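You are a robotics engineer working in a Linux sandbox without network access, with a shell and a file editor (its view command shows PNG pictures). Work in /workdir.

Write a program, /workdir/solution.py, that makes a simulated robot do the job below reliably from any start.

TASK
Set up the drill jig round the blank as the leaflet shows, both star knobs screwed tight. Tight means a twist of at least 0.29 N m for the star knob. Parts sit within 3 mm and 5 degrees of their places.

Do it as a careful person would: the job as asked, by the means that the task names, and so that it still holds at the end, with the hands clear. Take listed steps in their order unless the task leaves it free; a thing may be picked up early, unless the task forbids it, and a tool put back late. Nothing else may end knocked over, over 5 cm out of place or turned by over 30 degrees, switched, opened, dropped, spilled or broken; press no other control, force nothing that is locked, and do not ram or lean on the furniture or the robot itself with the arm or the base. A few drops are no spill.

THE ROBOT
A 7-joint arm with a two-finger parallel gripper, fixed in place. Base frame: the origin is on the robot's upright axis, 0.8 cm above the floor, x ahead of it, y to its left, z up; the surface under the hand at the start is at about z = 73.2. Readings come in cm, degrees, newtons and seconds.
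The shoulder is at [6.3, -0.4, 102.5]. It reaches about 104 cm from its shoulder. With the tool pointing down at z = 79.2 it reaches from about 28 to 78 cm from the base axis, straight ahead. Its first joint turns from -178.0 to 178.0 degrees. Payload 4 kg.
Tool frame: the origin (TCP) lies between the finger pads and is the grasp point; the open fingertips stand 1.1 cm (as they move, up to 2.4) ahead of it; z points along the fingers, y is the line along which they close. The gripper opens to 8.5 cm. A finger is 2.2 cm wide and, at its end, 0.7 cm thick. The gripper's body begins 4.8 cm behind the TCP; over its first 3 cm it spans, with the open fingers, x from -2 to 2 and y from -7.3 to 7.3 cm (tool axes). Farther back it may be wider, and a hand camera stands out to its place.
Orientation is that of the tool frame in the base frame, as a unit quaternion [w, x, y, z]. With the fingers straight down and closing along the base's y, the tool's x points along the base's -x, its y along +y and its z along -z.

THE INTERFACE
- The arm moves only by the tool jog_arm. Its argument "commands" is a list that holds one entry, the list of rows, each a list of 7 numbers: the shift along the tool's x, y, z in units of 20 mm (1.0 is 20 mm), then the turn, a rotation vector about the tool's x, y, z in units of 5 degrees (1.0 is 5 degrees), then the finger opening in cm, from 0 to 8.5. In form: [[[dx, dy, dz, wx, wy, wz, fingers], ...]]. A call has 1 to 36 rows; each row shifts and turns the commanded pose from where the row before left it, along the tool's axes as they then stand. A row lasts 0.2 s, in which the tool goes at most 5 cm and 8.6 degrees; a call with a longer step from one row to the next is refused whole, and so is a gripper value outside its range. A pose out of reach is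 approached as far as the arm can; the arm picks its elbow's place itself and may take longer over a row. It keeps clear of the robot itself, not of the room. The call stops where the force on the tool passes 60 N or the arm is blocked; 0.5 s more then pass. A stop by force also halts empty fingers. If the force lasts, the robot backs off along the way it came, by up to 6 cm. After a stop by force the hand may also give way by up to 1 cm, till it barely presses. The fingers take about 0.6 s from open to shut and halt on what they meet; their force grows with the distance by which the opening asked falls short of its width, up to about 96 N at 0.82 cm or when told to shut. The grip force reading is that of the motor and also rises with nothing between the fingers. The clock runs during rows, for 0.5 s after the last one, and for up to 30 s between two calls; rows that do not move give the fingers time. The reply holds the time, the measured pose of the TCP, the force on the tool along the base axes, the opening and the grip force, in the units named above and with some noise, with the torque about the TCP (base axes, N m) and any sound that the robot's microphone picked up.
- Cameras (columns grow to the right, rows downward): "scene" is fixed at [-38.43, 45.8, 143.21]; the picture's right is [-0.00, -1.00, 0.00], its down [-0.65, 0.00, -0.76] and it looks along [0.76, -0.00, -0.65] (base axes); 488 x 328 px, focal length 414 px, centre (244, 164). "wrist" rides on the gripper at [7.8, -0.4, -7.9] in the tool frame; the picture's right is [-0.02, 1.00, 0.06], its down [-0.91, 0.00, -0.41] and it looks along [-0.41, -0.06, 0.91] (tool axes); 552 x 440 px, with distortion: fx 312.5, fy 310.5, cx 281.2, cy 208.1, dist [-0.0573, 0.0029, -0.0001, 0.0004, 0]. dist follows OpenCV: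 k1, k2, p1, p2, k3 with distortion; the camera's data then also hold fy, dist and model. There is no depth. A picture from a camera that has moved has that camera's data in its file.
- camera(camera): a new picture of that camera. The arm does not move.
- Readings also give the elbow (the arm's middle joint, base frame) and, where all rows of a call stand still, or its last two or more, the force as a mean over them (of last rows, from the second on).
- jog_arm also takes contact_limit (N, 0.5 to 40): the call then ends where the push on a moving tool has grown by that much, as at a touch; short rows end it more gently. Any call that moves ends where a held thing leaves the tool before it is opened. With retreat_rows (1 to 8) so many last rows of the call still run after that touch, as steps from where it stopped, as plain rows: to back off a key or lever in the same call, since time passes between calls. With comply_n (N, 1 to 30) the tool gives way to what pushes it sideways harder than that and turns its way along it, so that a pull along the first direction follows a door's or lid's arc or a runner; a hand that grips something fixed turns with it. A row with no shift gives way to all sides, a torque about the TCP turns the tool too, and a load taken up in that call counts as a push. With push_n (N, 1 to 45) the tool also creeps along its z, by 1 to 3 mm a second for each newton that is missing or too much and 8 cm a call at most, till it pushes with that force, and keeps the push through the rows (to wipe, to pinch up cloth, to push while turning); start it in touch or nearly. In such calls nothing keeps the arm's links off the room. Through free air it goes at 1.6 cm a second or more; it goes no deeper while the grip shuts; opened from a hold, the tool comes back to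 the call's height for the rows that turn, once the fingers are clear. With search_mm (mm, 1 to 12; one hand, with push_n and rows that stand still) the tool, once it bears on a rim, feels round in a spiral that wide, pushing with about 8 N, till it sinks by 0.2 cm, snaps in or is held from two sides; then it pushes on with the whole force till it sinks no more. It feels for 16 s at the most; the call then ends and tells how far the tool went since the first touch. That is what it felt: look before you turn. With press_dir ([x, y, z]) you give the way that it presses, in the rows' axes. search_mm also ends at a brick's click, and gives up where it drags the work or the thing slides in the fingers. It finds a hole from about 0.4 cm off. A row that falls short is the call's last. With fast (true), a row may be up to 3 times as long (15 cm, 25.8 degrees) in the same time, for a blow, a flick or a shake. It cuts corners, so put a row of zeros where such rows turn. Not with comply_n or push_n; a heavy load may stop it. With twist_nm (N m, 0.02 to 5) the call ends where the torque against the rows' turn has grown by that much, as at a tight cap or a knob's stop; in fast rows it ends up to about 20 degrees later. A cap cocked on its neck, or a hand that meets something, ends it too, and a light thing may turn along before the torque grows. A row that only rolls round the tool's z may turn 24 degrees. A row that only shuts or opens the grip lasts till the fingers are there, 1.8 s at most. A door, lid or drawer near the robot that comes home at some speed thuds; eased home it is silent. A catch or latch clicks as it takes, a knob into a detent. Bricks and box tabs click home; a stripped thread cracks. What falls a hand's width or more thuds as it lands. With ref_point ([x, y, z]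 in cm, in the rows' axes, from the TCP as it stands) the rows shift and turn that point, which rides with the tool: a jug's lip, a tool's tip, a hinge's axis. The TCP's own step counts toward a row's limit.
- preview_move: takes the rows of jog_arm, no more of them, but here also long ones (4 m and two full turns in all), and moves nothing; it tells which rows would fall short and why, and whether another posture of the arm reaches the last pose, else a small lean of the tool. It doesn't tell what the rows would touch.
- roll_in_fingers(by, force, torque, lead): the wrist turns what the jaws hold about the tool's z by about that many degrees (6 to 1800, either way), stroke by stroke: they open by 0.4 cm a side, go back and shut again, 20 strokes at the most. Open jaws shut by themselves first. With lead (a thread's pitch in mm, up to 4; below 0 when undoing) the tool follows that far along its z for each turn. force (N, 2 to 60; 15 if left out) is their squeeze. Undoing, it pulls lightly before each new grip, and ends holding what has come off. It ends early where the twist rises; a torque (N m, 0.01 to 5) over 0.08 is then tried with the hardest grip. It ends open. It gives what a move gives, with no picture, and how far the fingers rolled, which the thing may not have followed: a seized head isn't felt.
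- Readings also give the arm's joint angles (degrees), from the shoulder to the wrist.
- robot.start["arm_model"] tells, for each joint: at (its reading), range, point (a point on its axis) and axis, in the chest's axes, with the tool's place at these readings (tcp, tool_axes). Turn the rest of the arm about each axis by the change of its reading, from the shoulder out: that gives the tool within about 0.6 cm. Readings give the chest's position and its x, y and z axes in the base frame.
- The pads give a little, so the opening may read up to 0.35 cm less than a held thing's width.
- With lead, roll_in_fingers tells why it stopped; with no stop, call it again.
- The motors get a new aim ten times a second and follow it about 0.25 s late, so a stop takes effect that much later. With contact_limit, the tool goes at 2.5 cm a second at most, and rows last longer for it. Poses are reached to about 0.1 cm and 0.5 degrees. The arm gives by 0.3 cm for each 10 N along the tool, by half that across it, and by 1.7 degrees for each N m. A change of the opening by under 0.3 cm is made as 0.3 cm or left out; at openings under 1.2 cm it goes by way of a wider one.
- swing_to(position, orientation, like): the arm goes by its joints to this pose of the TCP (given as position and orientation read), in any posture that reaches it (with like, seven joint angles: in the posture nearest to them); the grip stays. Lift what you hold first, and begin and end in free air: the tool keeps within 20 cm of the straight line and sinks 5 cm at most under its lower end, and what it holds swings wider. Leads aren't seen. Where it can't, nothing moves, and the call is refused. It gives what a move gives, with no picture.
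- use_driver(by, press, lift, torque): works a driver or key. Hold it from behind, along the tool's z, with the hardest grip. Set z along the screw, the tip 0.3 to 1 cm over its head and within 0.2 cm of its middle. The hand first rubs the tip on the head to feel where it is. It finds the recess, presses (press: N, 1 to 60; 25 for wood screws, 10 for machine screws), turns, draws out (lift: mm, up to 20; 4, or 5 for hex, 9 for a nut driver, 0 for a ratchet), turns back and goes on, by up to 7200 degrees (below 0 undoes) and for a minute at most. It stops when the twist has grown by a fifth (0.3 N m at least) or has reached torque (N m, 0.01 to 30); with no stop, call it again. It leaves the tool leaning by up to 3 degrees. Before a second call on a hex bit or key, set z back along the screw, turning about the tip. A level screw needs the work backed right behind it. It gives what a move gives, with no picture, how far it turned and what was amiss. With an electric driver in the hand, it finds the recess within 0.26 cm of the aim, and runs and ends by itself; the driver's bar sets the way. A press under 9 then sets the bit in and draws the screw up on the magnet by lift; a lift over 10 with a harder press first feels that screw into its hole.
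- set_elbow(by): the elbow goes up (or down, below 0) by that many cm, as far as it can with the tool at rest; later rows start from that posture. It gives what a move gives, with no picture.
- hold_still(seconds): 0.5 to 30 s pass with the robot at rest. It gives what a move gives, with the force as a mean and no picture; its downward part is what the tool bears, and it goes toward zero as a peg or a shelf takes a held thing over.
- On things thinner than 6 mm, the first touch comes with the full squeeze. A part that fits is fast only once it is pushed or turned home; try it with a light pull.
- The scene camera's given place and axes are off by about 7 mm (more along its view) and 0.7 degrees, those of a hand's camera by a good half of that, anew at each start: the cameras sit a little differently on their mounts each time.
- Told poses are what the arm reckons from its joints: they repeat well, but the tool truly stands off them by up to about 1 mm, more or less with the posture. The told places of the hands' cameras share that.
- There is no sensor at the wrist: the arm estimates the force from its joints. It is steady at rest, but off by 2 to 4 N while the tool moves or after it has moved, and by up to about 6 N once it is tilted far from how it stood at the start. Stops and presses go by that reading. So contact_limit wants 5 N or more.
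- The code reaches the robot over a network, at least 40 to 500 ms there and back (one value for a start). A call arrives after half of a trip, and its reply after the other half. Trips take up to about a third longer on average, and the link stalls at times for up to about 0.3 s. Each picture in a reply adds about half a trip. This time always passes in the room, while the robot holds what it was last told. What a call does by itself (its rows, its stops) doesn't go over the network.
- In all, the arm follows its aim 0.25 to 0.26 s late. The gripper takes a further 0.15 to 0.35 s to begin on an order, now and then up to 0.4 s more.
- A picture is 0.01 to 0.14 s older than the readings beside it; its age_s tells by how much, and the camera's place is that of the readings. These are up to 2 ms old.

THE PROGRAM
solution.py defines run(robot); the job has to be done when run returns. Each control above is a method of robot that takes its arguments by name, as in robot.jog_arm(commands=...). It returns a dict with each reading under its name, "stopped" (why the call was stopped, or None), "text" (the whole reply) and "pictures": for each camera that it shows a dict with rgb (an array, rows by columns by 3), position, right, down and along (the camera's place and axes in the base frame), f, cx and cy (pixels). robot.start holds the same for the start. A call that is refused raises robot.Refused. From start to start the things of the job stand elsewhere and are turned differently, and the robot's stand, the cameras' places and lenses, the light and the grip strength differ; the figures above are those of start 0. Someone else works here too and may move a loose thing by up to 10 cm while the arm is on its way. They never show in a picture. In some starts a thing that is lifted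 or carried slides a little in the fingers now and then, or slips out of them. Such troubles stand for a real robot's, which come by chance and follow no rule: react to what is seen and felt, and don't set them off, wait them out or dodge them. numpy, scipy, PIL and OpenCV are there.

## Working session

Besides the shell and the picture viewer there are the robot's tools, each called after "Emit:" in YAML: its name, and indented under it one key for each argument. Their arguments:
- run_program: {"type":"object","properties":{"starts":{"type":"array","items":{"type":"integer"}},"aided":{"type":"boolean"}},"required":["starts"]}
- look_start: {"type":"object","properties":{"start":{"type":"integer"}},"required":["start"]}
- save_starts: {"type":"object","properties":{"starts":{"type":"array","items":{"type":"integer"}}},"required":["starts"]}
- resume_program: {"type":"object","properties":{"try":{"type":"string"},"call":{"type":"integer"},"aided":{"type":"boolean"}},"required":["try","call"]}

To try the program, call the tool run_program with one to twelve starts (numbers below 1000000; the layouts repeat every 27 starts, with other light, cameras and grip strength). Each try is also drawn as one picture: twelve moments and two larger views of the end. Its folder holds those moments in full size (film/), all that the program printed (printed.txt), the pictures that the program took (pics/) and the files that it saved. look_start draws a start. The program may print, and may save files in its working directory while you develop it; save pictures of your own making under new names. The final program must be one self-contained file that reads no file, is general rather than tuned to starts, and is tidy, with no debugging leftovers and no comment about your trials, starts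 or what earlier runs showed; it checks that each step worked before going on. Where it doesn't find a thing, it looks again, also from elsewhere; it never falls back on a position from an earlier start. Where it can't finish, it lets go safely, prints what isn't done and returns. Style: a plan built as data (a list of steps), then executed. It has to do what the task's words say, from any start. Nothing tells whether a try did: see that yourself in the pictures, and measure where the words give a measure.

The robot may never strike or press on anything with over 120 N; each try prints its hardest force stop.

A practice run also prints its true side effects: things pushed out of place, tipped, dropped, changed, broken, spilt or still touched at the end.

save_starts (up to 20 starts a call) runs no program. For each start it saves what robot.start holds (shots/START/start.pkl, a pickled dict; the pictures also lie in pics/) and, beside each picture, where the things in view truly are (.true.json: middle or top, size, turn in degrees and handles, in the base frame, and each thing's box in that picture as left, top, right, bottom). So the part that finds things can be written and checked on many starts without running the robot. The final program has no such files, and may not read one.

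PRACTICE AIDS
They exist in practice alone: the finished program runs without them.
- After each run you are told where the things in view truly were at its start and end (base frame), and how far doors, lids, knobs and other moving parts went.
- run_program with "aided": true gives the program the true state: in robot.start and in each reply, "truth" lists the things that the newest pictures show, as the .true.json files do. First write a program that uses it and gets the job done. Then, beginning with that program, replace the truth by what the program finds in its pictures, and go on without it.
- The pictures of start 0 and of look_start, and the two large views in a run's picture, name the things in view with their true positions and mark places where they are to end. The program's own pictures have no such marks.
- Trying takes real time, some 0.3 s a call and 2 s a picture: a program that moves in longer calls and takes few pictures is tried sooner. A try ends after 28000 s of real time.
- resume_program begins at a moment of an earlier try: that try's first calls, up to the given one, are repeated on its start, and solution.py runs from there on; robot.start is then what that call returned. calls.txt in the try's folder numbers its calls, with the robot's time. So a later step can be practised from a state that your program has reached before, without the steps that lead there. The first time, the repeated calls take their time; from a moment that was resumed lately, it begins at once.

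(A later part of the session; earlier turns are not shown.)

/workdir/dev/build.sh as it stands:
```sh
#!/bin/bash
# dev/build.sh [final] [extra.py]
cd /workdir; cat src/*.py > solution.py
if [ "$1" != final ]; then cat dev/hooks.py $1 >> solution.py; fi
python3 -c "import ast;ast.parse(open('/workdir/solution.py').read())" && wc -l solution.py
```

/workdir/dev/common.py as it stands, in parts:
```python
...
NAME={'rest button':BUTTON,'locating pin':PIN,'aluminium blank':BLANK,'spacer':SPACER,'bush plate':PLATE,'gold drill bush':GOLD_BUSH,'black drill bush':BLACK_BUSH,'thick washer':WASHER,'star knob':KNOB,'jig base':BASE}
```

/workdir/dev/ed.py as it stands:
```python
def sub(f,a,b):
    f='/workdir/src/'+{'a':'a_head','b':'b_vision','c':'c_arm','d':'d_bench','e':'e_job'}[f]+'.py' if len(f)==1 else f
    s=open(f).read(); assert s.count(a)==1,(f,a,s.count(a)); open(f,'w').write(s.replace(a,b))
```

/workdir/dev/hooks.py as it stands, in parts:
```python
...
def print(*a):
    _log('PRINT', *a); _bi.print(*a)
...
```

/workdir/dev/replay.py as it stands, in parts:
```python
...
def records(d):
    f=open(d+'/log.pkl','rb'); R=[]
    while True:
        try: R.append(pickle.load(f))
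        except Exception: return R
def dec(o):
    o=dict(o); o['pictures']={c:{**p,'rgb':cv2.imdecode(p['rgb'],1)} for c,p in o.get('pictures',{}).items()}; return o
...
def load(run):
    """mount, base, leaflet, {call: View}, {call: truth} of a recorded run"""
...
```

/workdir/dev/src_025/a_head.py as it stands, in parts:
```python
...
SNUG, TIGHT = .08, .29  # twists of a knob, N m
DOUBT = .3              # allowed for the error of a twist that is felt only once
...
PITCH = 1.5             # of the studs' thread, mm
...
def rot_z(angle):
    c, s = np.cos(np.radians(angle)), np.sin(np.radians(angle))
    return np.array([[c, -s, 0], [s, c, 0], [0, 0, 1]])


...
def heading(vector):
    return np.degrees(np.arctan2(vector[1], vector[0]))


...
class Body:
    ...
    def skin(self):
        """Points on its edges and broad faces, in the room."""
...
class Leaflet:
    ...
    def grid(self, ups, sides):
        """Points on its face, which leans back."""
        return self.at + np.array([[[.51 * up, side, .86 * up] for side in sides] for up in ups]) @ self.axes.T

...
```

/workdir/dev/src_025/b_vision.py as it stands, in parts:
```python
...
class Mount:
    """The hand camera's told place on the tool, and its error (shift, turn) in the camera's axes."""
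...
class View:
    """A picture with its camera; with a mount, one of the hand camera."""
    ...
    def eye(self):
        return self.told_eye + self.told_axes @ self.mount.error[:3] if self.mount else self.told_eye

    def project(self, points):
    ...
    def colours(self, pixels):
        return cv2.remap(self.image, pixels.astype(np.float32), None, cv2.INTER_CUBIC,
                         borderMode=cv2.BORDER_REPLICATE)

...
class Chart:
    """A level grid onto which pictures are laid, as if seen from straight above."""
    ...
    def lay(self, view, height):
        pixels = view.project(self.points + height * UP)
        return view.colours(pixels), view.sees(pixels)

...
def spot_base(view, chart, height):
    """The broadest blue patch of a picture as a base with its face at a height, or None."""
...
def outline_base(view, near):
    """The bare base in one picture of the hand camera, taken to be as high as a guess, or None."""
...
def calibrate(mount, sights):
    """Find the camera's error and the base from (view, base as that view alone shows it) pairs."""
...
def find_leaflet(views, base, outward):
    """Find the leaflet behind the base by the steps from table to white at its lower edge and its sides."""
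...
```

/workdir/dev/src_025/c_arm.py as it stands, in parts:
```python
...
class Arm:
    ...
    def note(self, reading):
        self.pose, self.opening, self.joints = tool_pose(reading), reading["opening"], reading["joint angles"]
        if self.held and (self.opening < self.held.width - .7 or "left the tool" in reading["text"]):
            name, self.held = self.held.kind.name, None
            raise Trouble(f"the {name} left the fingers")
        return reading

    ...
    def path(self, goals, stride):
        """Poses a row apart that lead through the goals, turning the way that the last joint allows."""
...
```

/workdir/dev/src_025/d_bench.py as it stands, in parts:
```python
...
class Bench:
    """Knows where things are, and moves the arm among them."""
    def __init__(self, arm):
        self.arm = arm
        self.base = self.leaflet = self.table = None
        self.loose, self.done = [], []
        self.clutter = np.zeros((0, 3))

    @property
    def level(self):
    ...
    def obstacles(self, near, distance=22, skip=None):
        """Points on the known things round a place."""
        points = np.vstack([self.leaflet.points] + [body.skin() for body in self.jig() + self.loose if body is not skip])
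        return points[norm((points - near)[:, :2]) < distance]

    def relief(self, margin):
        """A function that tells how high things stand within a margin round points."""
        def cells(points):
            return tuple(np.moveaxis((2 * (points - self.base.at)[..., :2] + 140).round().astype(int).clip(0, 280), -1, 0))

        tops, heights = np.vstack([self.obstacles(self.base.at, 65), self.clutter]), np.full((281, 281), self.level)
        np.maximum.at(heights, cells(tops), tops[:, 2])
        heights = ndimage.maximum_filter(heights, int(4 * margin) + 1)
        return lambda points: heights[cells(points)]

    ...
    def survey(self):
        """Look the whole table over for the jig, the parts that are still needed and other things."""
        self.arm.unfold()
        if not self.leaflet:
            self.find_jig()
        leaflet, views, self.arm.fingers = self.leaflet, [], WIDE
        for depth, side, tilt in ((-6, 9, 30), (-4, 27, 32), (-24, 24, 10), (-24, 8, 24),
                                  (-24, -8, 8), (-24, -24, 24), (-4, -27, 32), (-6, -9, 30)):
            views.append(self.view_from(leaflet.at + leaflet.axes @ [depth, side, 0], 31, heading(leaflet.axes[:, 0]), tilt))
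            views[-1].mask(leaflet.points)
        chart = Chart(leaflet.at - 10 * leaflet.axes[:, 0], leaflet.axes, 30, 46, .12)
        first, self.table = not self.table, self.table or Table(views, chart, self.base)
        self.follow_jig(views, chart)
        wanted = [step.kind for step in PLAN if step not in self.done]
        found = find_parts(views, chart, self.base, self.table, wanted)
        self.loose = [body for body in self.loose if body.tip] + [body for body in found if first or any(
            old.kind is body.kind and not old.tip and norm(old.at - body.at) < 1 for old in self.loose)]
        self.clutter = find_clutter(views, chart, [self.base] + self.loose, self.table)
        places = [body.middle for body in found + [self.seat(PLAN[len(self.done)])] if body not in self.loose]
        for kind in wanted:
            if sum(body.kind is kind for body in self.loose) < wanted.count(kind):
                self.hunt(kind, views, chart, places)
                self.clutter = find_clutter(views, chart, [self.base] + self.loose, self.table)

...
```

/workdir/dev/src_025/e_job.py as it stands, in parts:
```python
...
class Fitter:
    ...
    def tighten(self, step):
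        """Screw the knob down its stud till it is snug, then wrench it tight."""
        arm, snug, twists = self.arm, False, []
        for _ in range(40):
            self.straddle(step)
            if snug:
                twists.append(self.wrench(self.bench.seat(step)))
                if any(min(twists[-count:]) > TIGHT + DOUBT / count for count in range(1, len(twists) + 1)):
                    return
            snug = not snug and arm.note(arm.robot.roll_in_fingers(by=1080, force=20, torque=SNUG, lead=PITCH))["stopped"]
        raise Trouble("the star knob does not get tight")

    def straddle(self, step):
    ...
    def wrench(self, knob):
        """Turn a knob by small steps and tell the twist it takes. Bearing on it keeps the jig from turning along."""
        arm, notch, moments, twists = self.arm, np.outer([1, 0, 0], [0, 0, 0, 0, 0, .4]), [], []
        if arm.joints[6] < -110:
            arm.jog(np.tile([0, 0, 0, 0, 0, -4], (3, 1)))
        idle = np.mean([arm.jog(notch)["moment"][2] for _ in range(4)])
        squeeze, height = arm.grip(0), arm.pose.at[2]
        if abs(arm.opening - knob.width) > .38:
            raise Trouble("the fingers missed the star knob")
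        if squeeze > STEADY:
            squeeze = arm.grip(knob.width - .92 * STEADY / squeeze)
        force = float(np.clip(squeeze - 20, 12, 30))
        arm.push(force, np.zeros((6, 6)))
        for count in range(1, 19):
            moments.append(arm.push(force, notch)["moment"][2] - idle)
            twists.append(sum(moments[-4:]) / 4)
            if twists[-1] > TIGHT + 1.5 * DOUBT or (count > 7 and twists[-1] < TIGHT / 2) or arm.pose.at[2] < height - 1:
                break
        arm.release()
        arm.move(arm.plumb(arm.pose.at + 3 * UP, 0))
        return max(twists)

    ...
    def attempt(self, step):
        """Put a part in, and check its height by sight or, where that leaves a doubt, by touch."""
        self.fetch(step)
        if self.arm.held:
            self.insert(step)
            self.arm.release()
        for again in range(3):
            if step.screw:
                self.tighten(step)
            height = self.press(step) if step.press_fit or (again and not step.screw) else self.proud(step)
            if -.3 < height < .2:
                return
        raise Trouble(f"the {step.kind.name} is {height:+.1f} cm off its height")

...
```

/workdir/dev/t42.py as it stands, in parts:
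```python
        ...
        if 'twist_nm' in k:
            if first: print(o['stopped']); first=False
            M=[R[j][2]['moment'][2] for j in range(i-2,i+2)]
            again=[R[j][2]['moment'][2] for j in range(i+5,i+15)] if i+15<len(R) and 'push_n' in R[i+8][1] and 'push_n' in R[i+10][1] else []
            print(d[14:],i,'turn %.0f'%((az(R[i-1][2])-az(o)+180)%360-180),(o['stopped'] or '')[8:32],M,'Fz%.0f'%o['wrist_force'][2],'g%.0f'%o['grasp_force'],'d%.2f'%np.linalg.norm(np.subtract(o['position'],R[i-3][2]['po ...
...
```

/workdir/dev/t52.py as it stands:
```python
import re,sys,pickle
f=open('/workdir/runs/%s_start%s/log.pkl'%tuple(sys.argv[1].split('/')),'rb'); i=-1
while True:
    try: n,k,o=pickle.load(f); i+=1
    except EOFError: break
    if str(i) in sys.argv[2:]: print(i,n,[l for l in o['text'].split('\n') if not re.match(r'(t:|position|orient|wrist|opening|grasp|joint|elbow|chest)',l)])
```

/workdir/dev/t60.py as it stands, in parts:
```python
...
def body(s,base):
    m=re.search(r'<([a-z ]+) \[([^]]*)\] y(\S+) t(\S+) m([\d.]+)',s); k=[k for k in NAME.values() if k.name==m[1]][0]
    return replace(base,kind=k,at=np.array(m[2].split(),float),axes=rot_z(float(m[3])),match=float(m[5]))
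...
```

View /tmp/a.png

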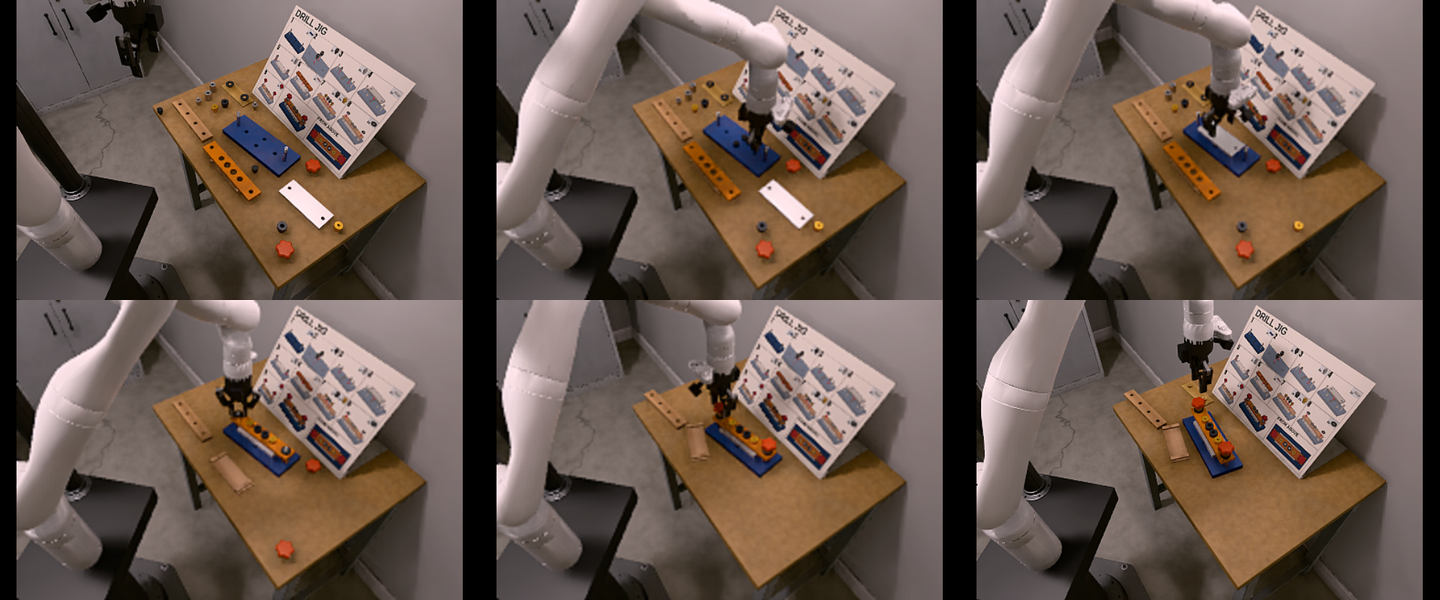

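```bash
cd /workdir && sed -n '/^def tint/,/^def colour_miss/p;/^def confirm/,/^def spot_colour/p;/^def find_clutter/,$p' src/b_vision.py; awk '/^attempt #15/{k++} k==1' runs/025_start217/log.txt | sed -n 1,16p | sed 's/J\[.*//' | cut -c1-150; grep -m1 find_jig runs/025_start217/log.txt | cut -c1-120
```

```text
def tint(colours):
    """Logarithms of red to green, of green to blue and of the brightness."""
    colours = colours.clip(0) + 8
    logs = np.log(colours)
    return np.stack([logs[..., 0] - logs[..., 1], logs[..., 1] - logs[..., 2], np.log(colours.mean(-1))], -1)


class Table:
    """The table's colour, taken round the base, and the rectangle that this colour fills."""

    def __init__(self, views, chart, base):
        def stretch(axis):
            """The most votes that a stretch along an axis gathers, and its two ends."""
            order = np.argsort(points @ axis)
            sums = np.cumsum(votes[order])
            return np.ptp(sums), *points[order[[sums.argmin(), sums.argmax()]]] @ axis

        spots = np.vstack([base.world(ring(np.zeros(3), r)[:, :3] * [2, 1, 1]) for r in (7.5, 8.5)])
        self.tint = np.median(tint(np.vstack([view.sample(spots) for view in views])), 0)[:2]
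        votes = sum(seen * (self.shows(tint(image)) - .5) for image, seen in (chart.lay(view, base.at[2]) for view in views))
        points, votes = chart.points[::3, ::3].reshape(-1, 3), votes[::3, ::3].ravel().clip(-.15, .5)
        fits = {yaw: np.array([stretch(axis) for axis in rot_z(yaw).T[:2]])
                for yaw in heading(chart.axes[:, 0]) + np.arange(-15, 15, .5)}
        yaw = max(fits, key=lambda yaw: fits[yaw][:, 0].sum())
        _, low, high = fits[yaw].T
        self.axes, self.half = rot_z(yaw), (high - low) / 2
        self.at = self.axes @ [*low + self.half, base.at[2]]

    def shows(self, tints):
        """Which tints are the table's, whose colour looks deeper in the shade."""
        depth = (tints[..., :2] @ self.tint / norm(self.tint) ** 2).clip(.9, 1.8)
        return norm(tints[..., :2] - depth[..., None] * self.tint) < .13

    def margin(self, points):
        """How far inside its edge points lie."""
        return (self.half - np.abs((points - self.at) @ self.axes[:, :2])).min(-1)

    def border(self):
        corners = self.at + np.array([[-1, -1], [1, -1], [1, 1], [-1, 1]]) * self.half @ self.axes[:, :2].T
        return np.vstack([np.linspace(corners[i - 1], corners[i], 30) for i in range(4)])


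def colour_miss(body, views, table):
def confirm(body, views, table, rise=0.):
    """Fit a candidate in the nearest views and rate it by its outline and its colour."""
    rim = body.world(body.face_edges()[:, :3])
    views = sorted((view for view in views if view.sees(view.project(rim)).mean() > .4),
                   key=lambda view: norm(view.eye - body.at))[:3]
    spin = 3 if body.kind.block or body.kind.lobes else 0
    body = fit(body, views, [.5, .5, rise, 0, 0, spin], (4, 3, 2))
    matches = [fit(body, [view], [.15, .15], (2, 2)).match for view in views]
    return replace(body, match=np.mean(matches or 0) - .6 * colour_miss(body, views, table))


def find_parts(views, chart, base, table, wanted):
    """The standing parts of the wanted kinds; where kinds compete for a place, the best fit wins."""
    fields, found = {}, []
    for large in (True, False):
        taken = [body.distance(chart.points + body.middle[2] * UP) for body in [base, *found]]
        allowed, rated = np.min(taken, 0) > .6, []
        for kind in (kind for kind in dict.fromkeys(wanted) if bool(kind.block) == large):
            for lift in {0, kind.rest}:
                model = replace(base, kind=kind, at=base.at + lift * UP, axes=np.eye(3))
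                level = kind.face + lift
                if level not in fields:
                    fields[level] = chart.edge_field(views, model.top[2])
                rated += [confirm(body, views, table, .3 if kind.rest else 0)
                          for body in candidates(chart, fields[level], model, 3 if large else 12, allowed)]
        for body in sorted(rated, key=lambda body: -body.match):
            spare = sum(other.kind is body.kind for other in found) < wanted.count(body.kind)
            if spare and body.match > .5 and all(norm((other.at - body.at)[:2]) > 1.5 for other in found):
                found.append(body)
    return found


def strange_pixels(view, bodies, table):
    """The pixels over the table that show neither the table nor a known thing."""
    def cover(points):
        hull = cv2.convexHull(view.project(points).round().astype(np.int32))
        return cv2.fillConvexPoly(0 * view.clear, hull, 1) & view.clear > 0

    def like_most(region, shade):
        usual = np.median(colours[region], 0) if region.any() else np.ones(3)
        return region & (colours @ usual > .992 * lengths * norm(usual)) & (lengths > shade * norm(usual))

    colours, strange = view.image + 8, cover(table.border())
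    lengths = norm(colours)
    strange &= ~like_most(strange, 0)
    for body in bodies:
        if body.kind.block:
            strange &= ~like_most(cover(body.skin()), .5 if body.kind is BLANK else 0)
        for x, r, foot, top in body.kind.drums:
            strange &= ~cover(body.world(np.vstack([ring((x, 0, z), r + .4)[:, :3] for z in (foot, top + .3)])))
    return strange


def spot_colour(model, views, chart, bodies, table):
def find_clutter(views, chart, bodies, table):
    """Points on the edges of unknown things, at every height at which the views agree on them."""
    views, points = [view.without(bodies) for view in views], []
    apart = np.min([body.distance(chart.points + body.top[2] * UP) for body in bodies
                    if body.at[2] < table.at[2] + .7], 0) > 1.1
    for height in np.arange(.4, 3.7, .4):
        cells = np.hypot(*chart.edge_field(views, table.at[2] + height)) > .55
        labels, _ = ndimage.label(cells & apart & (table.margin(chart.points) > 1.2 + height / 2), np.ones((3, 3)))
        cells = (labels > 0) & (np.bincount(labels.ravel())[labels] > 20)
        points.append(chart.points[cells][::4] + (table.at[2] + height) * UP)
    return np.vstack(points)


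attempt #15:star knob
pick <star knob [54.75  9.87 75.01] y56.8 t0.0 m0.83> <[54.75  9.87 78.9 ] [ 8.8 -0.   0. ]>
    358 t862 jog_ n12 g6.5  -> <[54.7   9.87 83.38] [8.72 0.02 0.23]> F[0. 0. 1.] M[ 0.09 -0.08  0.13] op6.59/0    
    359 pic 66
  refind <star knob [54.75  9.87 75.01] y56.8 t0.0 m0.83> view => <star knob [54.78  9.9  75.01] y56.9 t0.0 m0.77> 
    360 t864 jog_ n4 g5.5 {'contact_limit': 12} -> <[54.8   9.95 81.86] [8.72 0.02 0.23]> F[ 0. -1.  1.] M[0.23 0.07 0.09] op5.60/0    
    361 t866 jog_ n8 g5.5 {'contact_limit': 12} -> <[54.78  9.82 78.9 ] [ 8.72 -0.03 -0.34]> F[1. 0. 2.] M[0.07 0.12 0.06] op5.60/0    
    362 t868 jog_ n1 g0.0  -> <[54.78  9.82 78.93] [ 9.06 -0.03 -0.34]> F[1. 0. 1.] M[0.12 0.13 0.09] op4.20/59    
  close_on <star knob [54.78  9.9  75.01] y56.9 t0.0 m0.77> => None <star knob [ 0.01 -0.    3.92] y-47.8 t180.0 m0.77>
insert #15:star knob
    363 t876 jog_ n36 g0.0  -> <[33.93 43.29 86.48] [90.49 -0.32  0.16]> F[ 0. -0.  0.] M[0.05 0.07 0.1 ] op4.20/59    
    364 t877 jog_ n5 g0.0  -> <[35.92 47.81 88.26] [97.13 -0.08  0.09]> F[ 1.  1. -1.] M[0.   0.2  0.02] op4.20/59    
    365 pic 67
  see_held view => True <star knob [-0.11  0.    3.92] y-48.9 t180.0 m0.59><star knob [35.93 47.7  84.34] y146.0 t0.1 m0.59>
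  track_jig view #15:star knob => None <jig base [43.74 42.1  75.01] y145.0 t0.0 m0.87>
    366 t878 jog_ n1 g0.0  -> <[35.88 47.67 87.99] [97.13 -0.08  0.09]> F[ 1.  1. -0.] M[-0.03  0.15  0.09] op4.20/59    
  find_jig => None <jig base [43.26 42.05 75.01] y145.8 t0.0 m0.98> s1.072 [ 0.19  0.25 -0.3  -0.33  0.03  0.26]
```

```bash
cd /workdir; cat > dev/t62.py <<'EOF'
# how far true furniture stands over the relief that the survey gives
exec(open('/workdir/dev/replay.py').read())
import types
def truths(n):
    T={}
    for d in glob.glob('/workdir/shots/*'):
        if int(os.path.basename(d))%27==n%27:
            for f in glob.glob(d+'/pics/*.true.json'):
                j=json.load(open(f)); j=j if isinstance(j,list) else j.get('things',j)
                for t in j: T[t['name']]=t
    return T
for run in sys.argv[1:]:
    m,base,lf,tb,ks,Z,_,R=load(run); V=[Z[k] for k in ks[6:14]]; it=iter(V)
    B=Bench(types.SimpleNamespace(held=None,unfold=lambda:0,fingers=0)); B.base,B.leaflet=base,lf; B.view_from=lambda *a: next(it); B.hunt=lambda *a:0
    B.survey(); rel=B.relief(1); out=[]
    for name,t in truths(int(run.split('/')[1])).items():
        if name in NAME or 'leaflet' in name: continue
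        sx,sy=t['size'][:2]; g=np.array([[x,y,0] for x in np.linspace(-sx/2,sx/2,15) for y in np.linspace(-sy/2,sy/2,5)])@rot_z(t['yaw']).T+t['centre']
        h=rel(g)-B.level; out.append('%s %.1fx%.1fx%.1f bare%.0f%% max%.1f'%(name.split()[-1],sx,sy,t['foot_top_z'][1]-t['foot_top_z'][0],100*(h<.3).mean(),h.max()))
    print(run,' | '.join(sorted(out)),flush=True)
EOF
(python3 dev/t62.py $(for i in 200 201 202 203 204 205 206 207 208 209 210 211; do echo 024/$i; done) > /tmp/o1 2>&1 & python3 dev/t62.py $(for i in 212 213 214 215 216 217 218 219 220 221 222 223; do echo 025/$i; done) > /tmp/o2 2>&1; wait; cat /tmp/o1 /tmp/o2 | cut -c1-200)
```

```text
024/200 
024/201 
024/202 
024/203 
024/204 
024/205 
024/206 
024/207 
024/208 
024/209 
024/210 
024/211 
025/212 
025/213 
025/214 
025/215 
025/216 
025/217 
025/218 
025/219 
025/220 
025/221 
025/222 
025/223 
```

```bash
cd /workdir && python3 - <<'EOF'
s=open('dev/t62.py').read()
a=s.index('def truths'); b=s.index('for run in')
s=s[:a]+s[b:]
s=s.replace("truths(int(run.split('/')[1])).items()","{t['name']:t for r in R[:120][::-1] for t in r[2].get('truth') or []}.items()")
open('dev/t62.py','w').write(s)
EOF
A=$(ls -d runs/018_start* | sed 's/runs.//; s/_start/\//'); B=$(ls -d runs/019_start* runs/021_start* | sed 's/runs.//; s/_start/\//')
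(python3 dev/t62.py $A > /tmp/o1 2>&1 & for b in $B; do python3 dev/t62.py $b 2>&1 | tail -1; done > /tmp/o2; wait; cat /tmp/o1 /tmp/o2 | cut -c1-200)
```

```text
018/100 
018/101 
018/102 
018/103 
018/104 
018/105 
018/106 
018/107 
018/108 
018/109 
018/110 
018/149 
019/106 
019/108 
019/111 
019/112 
019/113 
019/114 
019/115 
019/116 
019/117 
019/118 
019/120 
019/122 
021/108 
021/117 
021/118 
021/122 
021/150 
021/154 
021/158 
021/160 
021/163 
021/33 
```

```bash
cd /workdir && python3 - <<'EOF'
exec(open('/workdir/dev/replay.py').read())
R=records('runs/018_start109'); seen={}
for i,r in enumerate(R):
    for t in r[2].get('truth') or []:
        if t['name'] not in NAME and t['name'] not in seen: seen[t['name']]=i; print(i,{k:v for k,v in t.items() if 'box' not in k})
EOF
cat dev/t62.py | tail -8 | cut -c1-160
```

```text
    m,base,lf,tb,ks,Z,_,R=load(run); V=[Z[k] for k in ks[6:14]]; it=iter(V)
    B=Bench(types.SimpleNamespace(held=None,unfold=lambda:0,fingers=0)); B.base,B.leaflet=base,lf; B.view_from=lambda *a: next(it); B.hunt=lambda *a:0
    B.survey(); rel=B.relief(1); out=[]
    for name,t in {t['name']:t for r in R[:120][::-1] for t in r[2].get('truth') or []}.items():
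        if name in NAME or 'leaflet' in name: continue
        sx,sy=t['size'][:2]; g=np.array([[x,y,0] for x in np.linspace(-sx/2,sx/2,15) for y in np.linspace(-sy/2,sy/2,5)])@rot_z(t['yaw']).T+t['centre']
        h=rel(g)-B.level; out.append('%s %.1fx%.1fx%.1f bare%.0f%% max%.1f'%(name.split()[-1],sx,sy,t['foot_top_z'][1]-t['foot_top_z'][0],100*(h<.3).mean(),h.ma
    print(run,' | '.join(sorted(out)),flush=True)
```

```bash
cd /workdir && python3 - <<'EOF'
s=open('dev/t62.py').read()
s=s[:s.index("    for name,t in")].replace("for run in","ims=[]\nfor run in")+'''    C=Chart(lf.at-10*lf.axes[:,0],lf.axes,24,42,.17); L=[C.lay(v,B.level+1) for v in V]
    im=(sum(i*s[...,None] for i,s in L)/sum(s[...,None]+1e-6 for i,s in L)).clip(0,255).astype(np.uint8)[...,::-1].copy(); h=rel(C.points)-B.level
    for lo,col in ((.3,(0,255,0)),(1.1,(255,0,255))): cv2.drawContours(im,cv2.findContours((h>lo).astype(np.uint8),cv2.RETR_LIST,cv2.CHAIN_APPROX_NONE)[0],-1,col,1)
    im=im if im.shape[1]>im.shape[0] else np.ascontiguousarray(np.rot90(im)); cv2.putText(im,run,(5,20),0,.6,(255,255,255),2); ims.append(im)
cv2.imwrite('/tmp/a.png',np.vstack([np.hstack(ims[i:i+3]) for i in range(0,len(ims),3)]))
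'''
open('dev/t62.py','w').write(s)
EOF
python3 dev/t62.py 025/217 025/213 025/215 025/221 024/211 024/200
```

```text
(no output)
```

View /tmp/a.png

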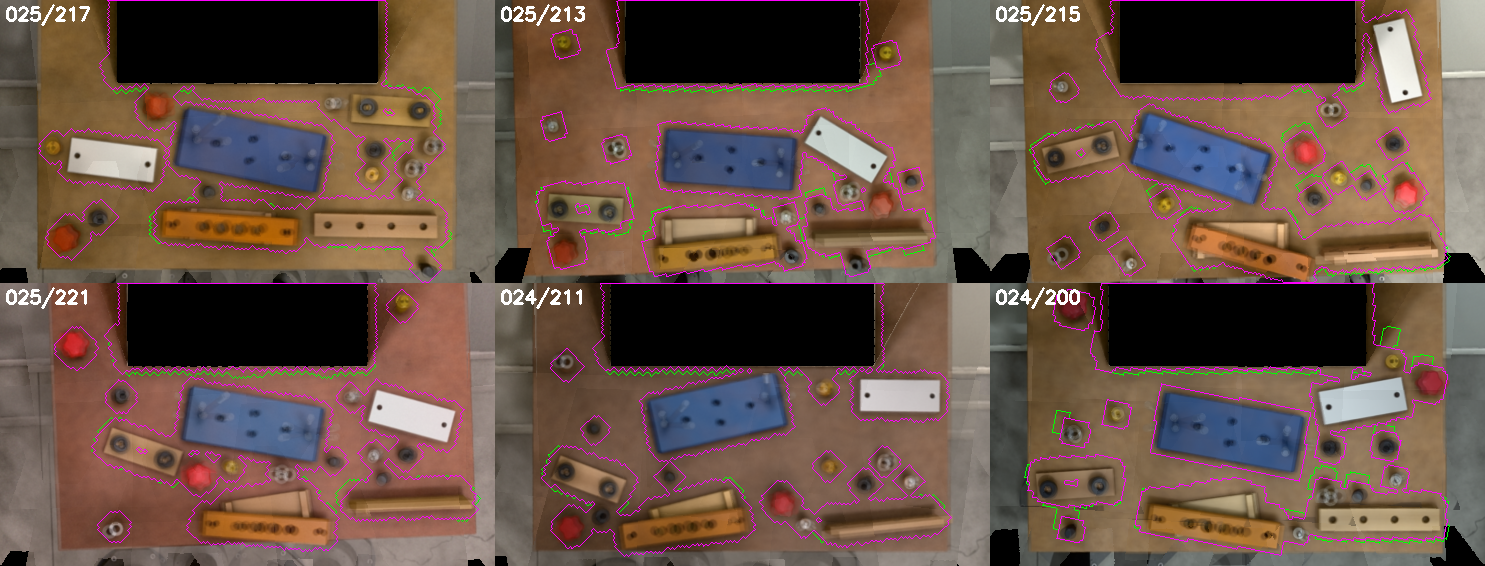

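```bash
cd /workdir && for s in 217 212; do awk '/^attempt #14/{k=1} k&&/roll/{printf "roll "} k&&/wrench/{printf "W "} / pic /{p=$1} k&&/track_jig/{sub(/.*base/,""); printf "%s%s\n", p, $0}' runs/025_start$s/log.txt | sed 's/ t0.0//g; s/ 7[0-9]\.[0-9 ]*\]/]/g' | tr '\n' '|'; echo; done; grep "roll" runs/025_start217/log.txt | tail -5 | sed 's/{.*}//' | cut -c1-250
```

```text
282 [43.3  42.03] y145.8 m0.79>|290 [43.31 42.04] y145.4 m0.73>|roll 295 [43.33 42.13] y146.1 m0.83>|roll 300 [43.39 42.23] y144.8 m0.83>|roll 305 [43.42 42.22] y144.7 m0.83>|roll 310 [43.48 42.15] y144.5 m0.89>|W 332 [43.47 42.14] y144.6 m0.87>|roll 337 [43.51 42.17] y144.5 m0.86>|W 357 [43.72 42.12] y144.9 m0.92>|365 [43.74 42.1 ] y145.0 m0.87>|373 [43.78 42.17] y144.7 m0.85>|roll 378 [43.79 42.16] y144.6 m0.87>|roll 383 [43.84 42.12] y145.0 m0.85>|roll 388 [43.85 42.09] y145.0 m0.85>|roll 393 [43.9  42.09] y145.1 m0.78>|W 420 [43.77 42.26] y144.2 m0.86>|roll 425 [43.14 42.52] y145.0 m0.80>|W 445 [42.96 43.11] y143.2 m0.81>|447 [42.98 43.1 ] y143.2 m0.83>|roll 452 [42.32 43.13] y142.2 m0.80>|W 473 [42.2  42.99] y141.5 m0.85>|475 [42.18 42.99] y141.4 m0.84>|roll 480 [41.65 42.71] y139.3 m0.72>|W 499 [41.28 43.04] y136.7 m0.86>|527 [41.24 43.08] y136.7 m0.85>|roll 532 [41.04 42.65] y133.1 m0.83>|W 555 [40.33 42.12] y125.0 m0.76>|
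354 [42.92 47.94] y124.2 m0.81>|362 [43.04 47.93] y124.6 m0.90>|roll 367 [43.06 47.93] y124.5 m0.83>|roll 372 [42.99 47.51] y124.7 m0.81>|roll 377 [43.01 47.44] y124.6 m0.90>|W 399 [43.01 47.47] y124.4 m0.90>|roll 404 [42.91 47.88] y122.8 m0.71>|W 433 [43.5  46.9 ] y122.5 m0.86>|roll 438 [43.67 46.54] y122.3 m0.90>|W 459 [43.77 46.44] y122.5 m0.93>|466 [43.75 46.38] y122.6 m0.87>|474 [43.84 46.44] y122.1 m0.80>|roll 479 [43.8  46.47] y122.2 m0.85>|roll 484 [43.82 46.48] y122.2 m0.84>|roll 489 [43.8  46.52] y122.1 m0.85>|W 520 [43.78 46.52] y122.2 m0.84>|
    391 t1128 roll n1 g0.0  -> <[35.9  47.69 85.79] [-71.04  -0.15  -0.39]> F[ 0.  0. -0.] M[0.06 0.04 0.07] op6.12/0 the twist at the wrist rose to the torque asked for 143.0  J[  70   45   22   77  -18   62 -116]
    423 t1177 roll n1 g0.0  -> <[35.42 47.95 85.92] [-41.11  -0.04   0.11]> F[ 2.  0. -0.] M[0.07 0.22 0.05] op6.31/0 the twist at the wrist rose to the torque asked for 0.0  J[  52   45  -12   76   10   60 -106]
    450 t1218 roll n1 g0.0  -> <[34.82 48.98 85.92] [-58.82  -0.67   0.02]> F[ 0.  0. -0.] M[ 0.11 -0.07  0.12] op6.36/0 the twist at the wrist rose to the torque asked for 0.0  J[  57   45   -5   76    3   60 -120]
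    478 t1263 roll n1 g0.0  -> <[34.39 49.04 85.88] [-16.8   -0.08  -0.24]> F[ 1. -0.  2.] M[0.16 0.14 0.12] op6.16/0 the twist at the wrist rose to the torque asked for 0.0  J[ 40  51 -40  74  33  66 -99]
    530 t1372 roll n1 g0.0  -> <[34.37 49.69 85.77] [58.67 -0.    0.  ]> F[-0.  0. -1.] M[ 0.1  -0.16  0.09] op6.29/0 the twist at the wrist rose to the torque asked for 0.0  J[60 45  0 74  0 61 -2]
```

```bash
cd /workdir && cat > /tmp/e.py <<'EOF'
exec(open('dev/ed.py').read())
sub('d','''        self.loose, self.done = [], []
        self.clutter = np.zeros((0, 3))
''','''        self.loose, self.done = [], []
        self.clutter = np.zeros((0, 3))     # points on unknown things
        self.stands = []                    # points on what raised parts have hidden under them
''')
sub('d','''        tops, heights = np.vstack([self.obstacles(self.base.at, 65), self.clutter]), np.full((281, 281), self.level)
''','''        tops = np.vstack([self.obstacles(self.base.at, 65), self.clutter, *self.stands])
        heights = np.full((281, 281), self.level)
''')
sub('d','''        self.loose = [body for body in self.loose if body.tip] + [''','''        if first:
            self.stands = [np.minimum(body.skin(), [np.inf, np.inf, body.at[2] + .3]) for body in found if body.kind.rest]
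        self.loose = [body for body in self.loose if body.tip] + [''')
sub('e','''                    return
            snug = not snug and arm.note(arm.robot.roll_in_fingers(by=1080, force=20, torque=SNUG, lead=PITCH))["stopped"]
''','''                    return
                snug = twists[-1] > TIGHT / 2
            else:
                snug = arm.note(arm.robot.roll_in_fingers(by=1080, force=20, torque=SNUG, lead=PITCH))["stopped"]
''')
sub('e','TIGHT + 1.5 * DOUBT','TIGHT + 1.35 * DOUBT')
sub('e','if -.3 < height < .2:','if -.3 < height < (.36 if step.screw else .2):')
EOF
python3 /tmp/e.py; grep -n "def tighten" -A50 src/e_job.py | cut -c1-140 | sed -n '1,52p'; grep -h "roll" runs/02[45]_start*/log.txt | awk '{print $NF}' | tr -d ']' | sort -n | awk '{a[NR]=$1} END{print a[1],a[int(NR/4)],a[int(NR/2)],a[int(3*NR/4)],a[NR]}'
```

```text
269:    def tighten(self, step):
270-        """Screw the knob down its stud till it is snug, then wrench it tight."""
271-        arm, snug, twists = self.arm, False, []
272-        for _ in range(40):
273-            self.straddle(step)
274-            if snug:
275-                twists.append(self.wrench(self.bench.seat(step)))
276-                if any(min(twists[-count:]) > TIGHT + DOUBT / count for count in range(1, len(twists) + 1)):
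277-                    return
278-                snug = twists[-1] > TIGHT / 2
279-            else:
280-                snug = arm.note(arm.robot.roll_in_fingers(by=1080, force=20, torque=SNUG, lead=PITCH))["stopped"]
281-        raise Trouble("the star knob does not get tight")
282-
283-    def straddle(self, step):
284-        """Look whether the turning has shifted the jig, and centre the open fingers on the knob."""
285-        arm = self.arm
286-        arm.fingers = self.bench.seat(step).opening
287-        arm.move(arm.plumb(self.bench.seat(step).top + 4 * UP, 2), stride=4.5)
288-        self.bench.track_jig(arm.look(), step)
289-        seat = self.bench.seat(step)
290-        ahead = tip_reach(seat.width) - 1.15 * seat.scale
291-        arm.move(arm.plumb(seat.top + 3 * UP, ahead))
292-        arm.touches(arm.plumb(seat.top, ahead), 12, stride=.5)
293-
294-    def wrench(self, knob):
295-        """Turn a knob by small steps and tell the twist it takes. Bearing on it keeps the jig from turning along."""
296-        arm, notch, moments, twists = self.arm, np.outer([1, 0, 0], [0, 0, 0, 0, 0, .4]), [], []
297-        if arm.joints[6] < -110:
298-            arm.jog(np.tile([0, 0, 0, 0, 0, -4], (3, 1)))
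299-        idle = np.mean([arm.jog(notch)["moment"][2] for _ in range(4)])
300-        squeeze, height = arm.grip(0), arm.pose.at[2]
301-        if abs(arm.opening - knob.width) > .38:
302-            raise Trouble("the fingers missed the star knob")
303-        if squeeze > STEADY:
304-            squeeze = arm.grip(knob.width - .92 * STEADY / squeeze)
305-        force = float(np.clip(squeeze - 20, 12, 30))
306-        arm.push(force, np.zeros((6, 6)))
307-        for count in range(1, 19):
308-            moments.append(arm.push(force, notch)["moment"][2] - idle)
309-            twists.append(sum(moments[-4:]) / 4)
310-            if twists[-1] > TIGHT + 1.35 * DOUBT or (count > 7 and twists[-1] < TIGHT / 2) or arm.pose.at[2] < height - 1:
311-                break
312-        arm.release()
313-        arm.move(arm.plumb(arm.pose.at + 3 * UP, 0))
314-        return max(twists)
315-
316-    def press(self, step):
317-        """Press a part home with the fingertips flat on its face; tell how high it then stands over its seat."""
318-        arm, seat = self.arm, self.bench.seat(step)
319-        opening = {PIN: 1.1, SPACER: 1.4, WASHER: 1.4}.get(step.kind, 0) * seat.scale
-176 -165 -130 -61 87
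```

```bash
cd /workdir && python3 - <<'EOF'
exec(open('dev/ed.py').read())
sub('e','snug = twists[-1] > TIGHT / 2','snug = twists[-1] > TIGHT')
EOF
for r in 022_start155 019_start111; do echo $r; grep -n -i -B3 -A2 "blocked\|60 N" runs/$r/log.txt | grep -v "pic " | head -9 | cut -c1-260; done; grep -l -i "blocked\|passed 60\|60 N" runs/0{18,19,21,22,24,25}_start*/log.txt
```

```text
022_start155
130-    83 t179 jog_ n2 g0.0  -> <[34.19 48.3  78.2 ] [-42.57   7.92   0.5 ]> F[-1. -3. 18.] M[-0.04  0.05  0.19] op1.73/31    J[ 88  58  48  80 -37  60 -79]
131-    84 t180 jog_ n2 g0.0  -> <[34.19 48.3  78.19] [-42.57   7.92   0.5 ]> F[-2. -4. 22.] M[-0.06  0.02  0.19] op1.73/31    J[ 88  58  48  80 -37  59 -79]
132-    85 t182 jog_ n2 g0.0  -> <[34.19 48.3  78.19] [-42.58   7.88   0.61]> F[-2. -5. 25.] M[-0.07  0.01  0.17] op1.73/30    J[ 88  58  48  80 -37  59 -79]
133:    86 t183 jog_ n2 g0.0  -> <[34.19 48.3  77.97] [-42.55   7.54   0.23]> F[2. 0. 0.] M[-0.05  0.    0.15] op1.73/31 at 60 N (the readings are from after the stop); the commanded pose is now the measured one   J[ 88  59  48  80 -37  60 -79]
134-    87 t184 jog_ n1 g2.8  -> <[34.19 48.3  77.97] [-42.55   7.54   0.23]> F[ 0.  0. -0.] M[-0.03  0.    0.15] op2.88/0    J[ 88  59  48  80 -37  60 -79]
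135-    88 t185 jog_ n2 g2.8  -> <[34.22 48.24 79.71] [-42.56   0.43   0.17]> F[-0. -1. -1.] M[ 0.31 -0.01 -0.05] op2.88/0    J[ 83  54  44  82 -40  60 -73]
--
459-    304 t733 jog_ n6 g8.5  -> <[ 9.64 64.08 94.26] [45.62  9.93 -0.07]> F[-0. -1. -0.] M[ 0.27 -0.06  0.03] op8.48/0    J[ 98  45  18  59  -7  69 -38]
461:    306 t736 jog_ n7 g8.5  -> <[14.54 55.23 94.38] [45.66 18.72  0.24]> F[-1. -2.  1.] M[ 0.29 -0.2   0.05] op8.51/0 he arm was blocked (arm near the robot's body); the commanded pose is now the measured one   J[ 96  30  12  90   8  46 -45]
019_start111
runs/018_start149/log.txt
runs/021_start160/log.txt
runs/022_start155/log.txt
runs/022_start156/log.txt
```

```bash
cd /workdir && tail -4 runs/022_start155/log.txt | cut -c1-200; tail -c 600 runs/022_start155/printed.txt; python3 dev/t52.py 022/155 306 | cut -c1-600; for r in 018_start149 021_start160 022_start156; do echo $r; grep -n -i -B2 "blocked\|60 N" runs/$r/log.txt | grep -v "pic " | head -6 | sed 's/(the readings.*one//' | cut -c1-200; done; grep -h "PRINT" runs/019_start111/log.txt | cut -c1-200
```

```text
  File "solution.py", line 1020, in move
    raise Trouble(f"the arm {stopped}")
<run_path>.Trouble: the arm stopped in row 6: the arm was blocked (arm near the robot's body); the commanded pose is now the measured one

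s if self.arm.cramp(pose) < -8), poses[-1])))
    ~~~~~~~~~~~^^^^^^^^^^^^^^^^^^^^^^^^^^^^^^^^^^^^^^^^^^^^^^^^^^^^^^^^^^^^^^^^^^^^^^^^^^^^^^^^^^^^^^^^^^^^^^^
  File "solution.py", line 1155, in travel
    arm.move(*(self.route(poses, hand_skin(WIDE), 2.5) if self.leaflet else poses), goal, stride=4.5)
    ~~~~~~~~^^^^^^^^^^^^^^^^^^^^^^^^^^^^^^^^^^^^^^^^^^^^^^^^^^^^^^^^^^^^^^^^^^^^^^^^^^^^^^^^^^^^^^^^^
  File "solution.py", line 1020, in move
    raise Trouble(f"arm {stopped}")
<run_path>.Trouble: arm stopped in row 6: arm was blocked (arm near robot's body); commanded pose is now measured one

306 jog_arm ['moment: [0.29, -0.2, 0.05]', 'stops so far: 2, the hardest at 60 N', "stopped in row 6: the arm was blocked (arm near the robot's body); the commanded pose is now the measured one"]
018_start149
272-    197 t338 jog_ n2 g1.1  -> <[32.53 66.9  79.25] [136.46   0.25  -1.26]> F[ -1. -12.  42.] M[-0.04  0.35  0.  ] op1.16/4    J[ 66  74 -10  25  10  81  66]
273-    198 t338 jog_ n2 g1.1  -> <[32.53 66.9  79.24] [136.46   0.3   -1.36]> F[ -0. -12.  44.] M[-0.07  0.35  0.04] op1.12/3    J[ 66  74 -10  25  10  80  66]
274:    199 t340 jog_ n2 g1.1  -> <[32.55 66.93 79.32] [136.46   0.36  -1.21]> F[ 0. -2.  5.] M[-0.21  0.37  0.09] op1.08/1 he arm was blocked (hand on something outside); the commanded pose is now th
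021_start160
272-    196 t330 jog_ n2 g1.1  -> <[46.27 46.89 80.36] [-44.05  -0.24   0.89]> F[-2. -7. 31.] M[0.4  0.66 0.09] op1.12/2    J[ 65  57  35  67 -33  64 -73]
273-    197 t331 jog_ n2 g1.1  -> <[46.27 46.89 80.36] [-44.05  -0.39   0.96]> F[-3. -8. 34.] M[0.36 0.7  0.09] op1.12/3    J[ 65  57  35  67 -33  64 -73]
274:    198 t332 jog_ n2 g1.1  -> <[46.26 46.91 80.4 ] [-44.05  -0.39   0.96]> F[ 0. -6.  5.] M[0.52 0.6  0.02] op1.12/1 at 60 N    J[ 65  57  35  67 -32  64 -73]
022_start156
337-    235 t519 jog_ n4 g6.6 {'contact_limit': 12} -> <[44.78 36.66 79.78] [124.92  -0.14  -3.95]> F[-2. -0. -0.] M[ 0.17 -0.58  0.  ] op6.63/0    J[ 35  45 -14  91  16  42  68]
338-    236 t521 jog_ n8 g6.6 {'contact_limit': 12} -> <[45.26 37.01 77.58] [124.51   0.06  -5.28]> F[ 0.  1. 10.] M[ 0.07 -1.01 -0.19] op6.73/5    J[ 36  47 -13  92  17  38  67]
339:    237 t522 jog_ n1 g0.0  -> <[45.94 37.52 78.46] [124.46   0.04  -6.72]> F[-2.  0. -2.] M[ 0.03 -0.57 -0.01] op0.00/0 at 60 N    J[ 36  46 -13  92  17  38  67]
PRINT Picture 4 of the leaflet: INJ blank.
PRINT Picture 7 of the leaflet: INJ gold bush.
PRINT Picture 7 of the leaflet: the arm fell short of its goal.
PRINT END
```

```bash
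cd /workdir && cat > dev/t63.py <<'EOF'
exec(open('/workdir/dev/replay.py').read())
ims=[]
for run in sys.argv[2:]:
    R=records('/workdir/runs/%s_start%s'%tuple(run.split('/')))[:30]; st=dec(R[0][2]); m=Mount(st,st['pictures']['wrist'])
    V=[View(dec(o)['pictures']['wrist'],m,8.5) for n,k,o in R if n=='camera' and k['camera']=='wrist'][:6]
    b=spot_base(View(st['pictures']['scene']),Chart([6,0],np.eye(3),100,100,.3),75.8)
    base=calibrate(m,[s for s in [(v,outline_base(v,b.top)) for v in V] if s[1]]); lf=find_leaflet(V,base,heading(base.at-[6,0,0]))
    g=lf.grid(np.linspace(30,0,170),np.linspace(lf.half,-lf.half,250)); ims.append(V[0].colours(V[0].project(g)).clip(0,255).astype(np.uint8)[...,::-1])
cv2.imwrite(sys.argv[1],np.vstack([np.hstack(ims[i:i+6]) for i in range(0,len(ims),6)]))
EOF
(python3 dev/t63.py /tmp/b1.png $(for i in $(seq 200 211); do echo 024/$i; done) & python3 dev/t63.py /tmp/b2.png $(for i in $(seq 212 223); do echo 025/$i; done); wait); python3 -c "
import cv2,numpy as np; cv2.imwrite('/tmp/a.png',np.vstack([cv2.imread('/tmp/b1.png'),cv2.imread('/tmp/b2.png')]))"
```

```text
(no output)
```

View /tmp/a.png

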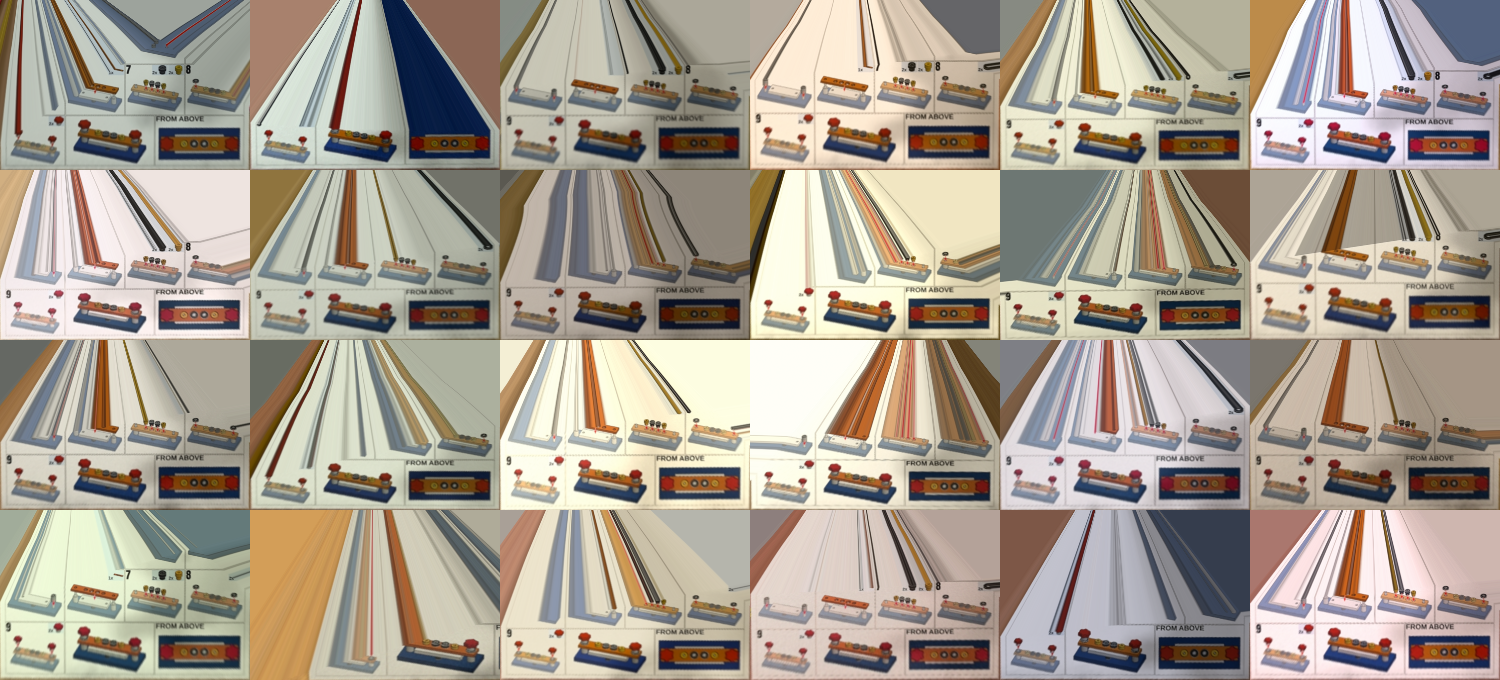

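```bash
cd /workdir && sed -i "s/g=lf.grid(np.linspace(30,0,170),np.linspace(lf.half,-lf.half,250)); ims.append(V\[0\].colours(V\[0\].project(g))/S=View(st['pictures']['scene']); S.image=st['pictures']['scene']['rgb'].astype(np.float32); g=lf.grid(np.linspace(30,16,120),np.linspace(.65*lf.half,-.65*lf.half,250)); ims.append(S.colours(S.project(g))/" dev/t63.py; (python3 dev/t63.py /tmp/b1.png $(for i in $(seq 200 211); do echo 024/$i; done) & python3 dev/t63.py /tmp/b2.png $(for i in $(seq 212 223); do echo 025/$i; done); wait); python3 -c "
import cv2,numpy as np; cv2.imwrite('/tmp/a.png',np.vstack([cv2.imread('/tmp/b1.png'),cv2.imread('/tmp/b2.png')]))"
dev/build.sh final; python3 - <<'EOF'
import ast,re,collections
s=open('/workdir/solution.py').read(); t=ast.parse(s)
words=collections.Counter(re.findall(r'[A-Za-z_]\w*',s))
defs=[n.name for n in ast.walk(t) if isinstance(n,(ast.FunctionDef,ast.ClassDef))]+[a.asname or a.name for n in ast.walk(t) if isinstance(n,(ast.Import,ast.ImportFrom)) for a in n.names]
used=collections.Counter([n.id for n in ast.walk(t) if isinstance(n,ast.Name) and isinstance(n.ctx,ast.Load)]+[n.attr for n in ast.walk(t) if isinstance(n,ast.Attribute) and isinstance(n.ctx,ast.Load)])
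print('unused defs',[d for d in defs if not used[d]])
print('unused attrs',{n.attr for n in ast.walk(t) if isinstance(n,ast.Attribute) and isinstance(n.ctx,ast.Store) and not used[n.attr]})
for f in ast.walk(t):
    if isinstance(f,(ast.FunctionDef,ast.Module)):
        ld={n.id for n in ast.walk(f) if isinstance(n,ast.Name) and isinstance(n.ctx,ast.Load)}
        st={n.id for n in ast.walk(f) if isinstance(n,ast.Name) and isinstance(n.ctx,ast.Store)}|({a.arg for a in f.args.args} if hasattr(f,'args') else set())
        if st-ld-{'_','self'}: print(getattr(f,'name','module'),st-ld-{'_','self'})
print('long',[(i+1,len(l)) for i,l in enumerate(s.split('\n')) if len(l)>125])
EOF
```

```text
1769 solution.py
unused defs ['run', '__init__', '__init__', '__init__', '__init__', '__init__', '__init__', '__init__']
unused attrs set()
module {'panel', 'play', 'endwise', 'press_fit', 'drums', 'holes', 'screw'}
long [(809, 126), (824, 127), (897, 134), (1074, 131), (1141, 126), (1372, 127), (1436, 126)]
```

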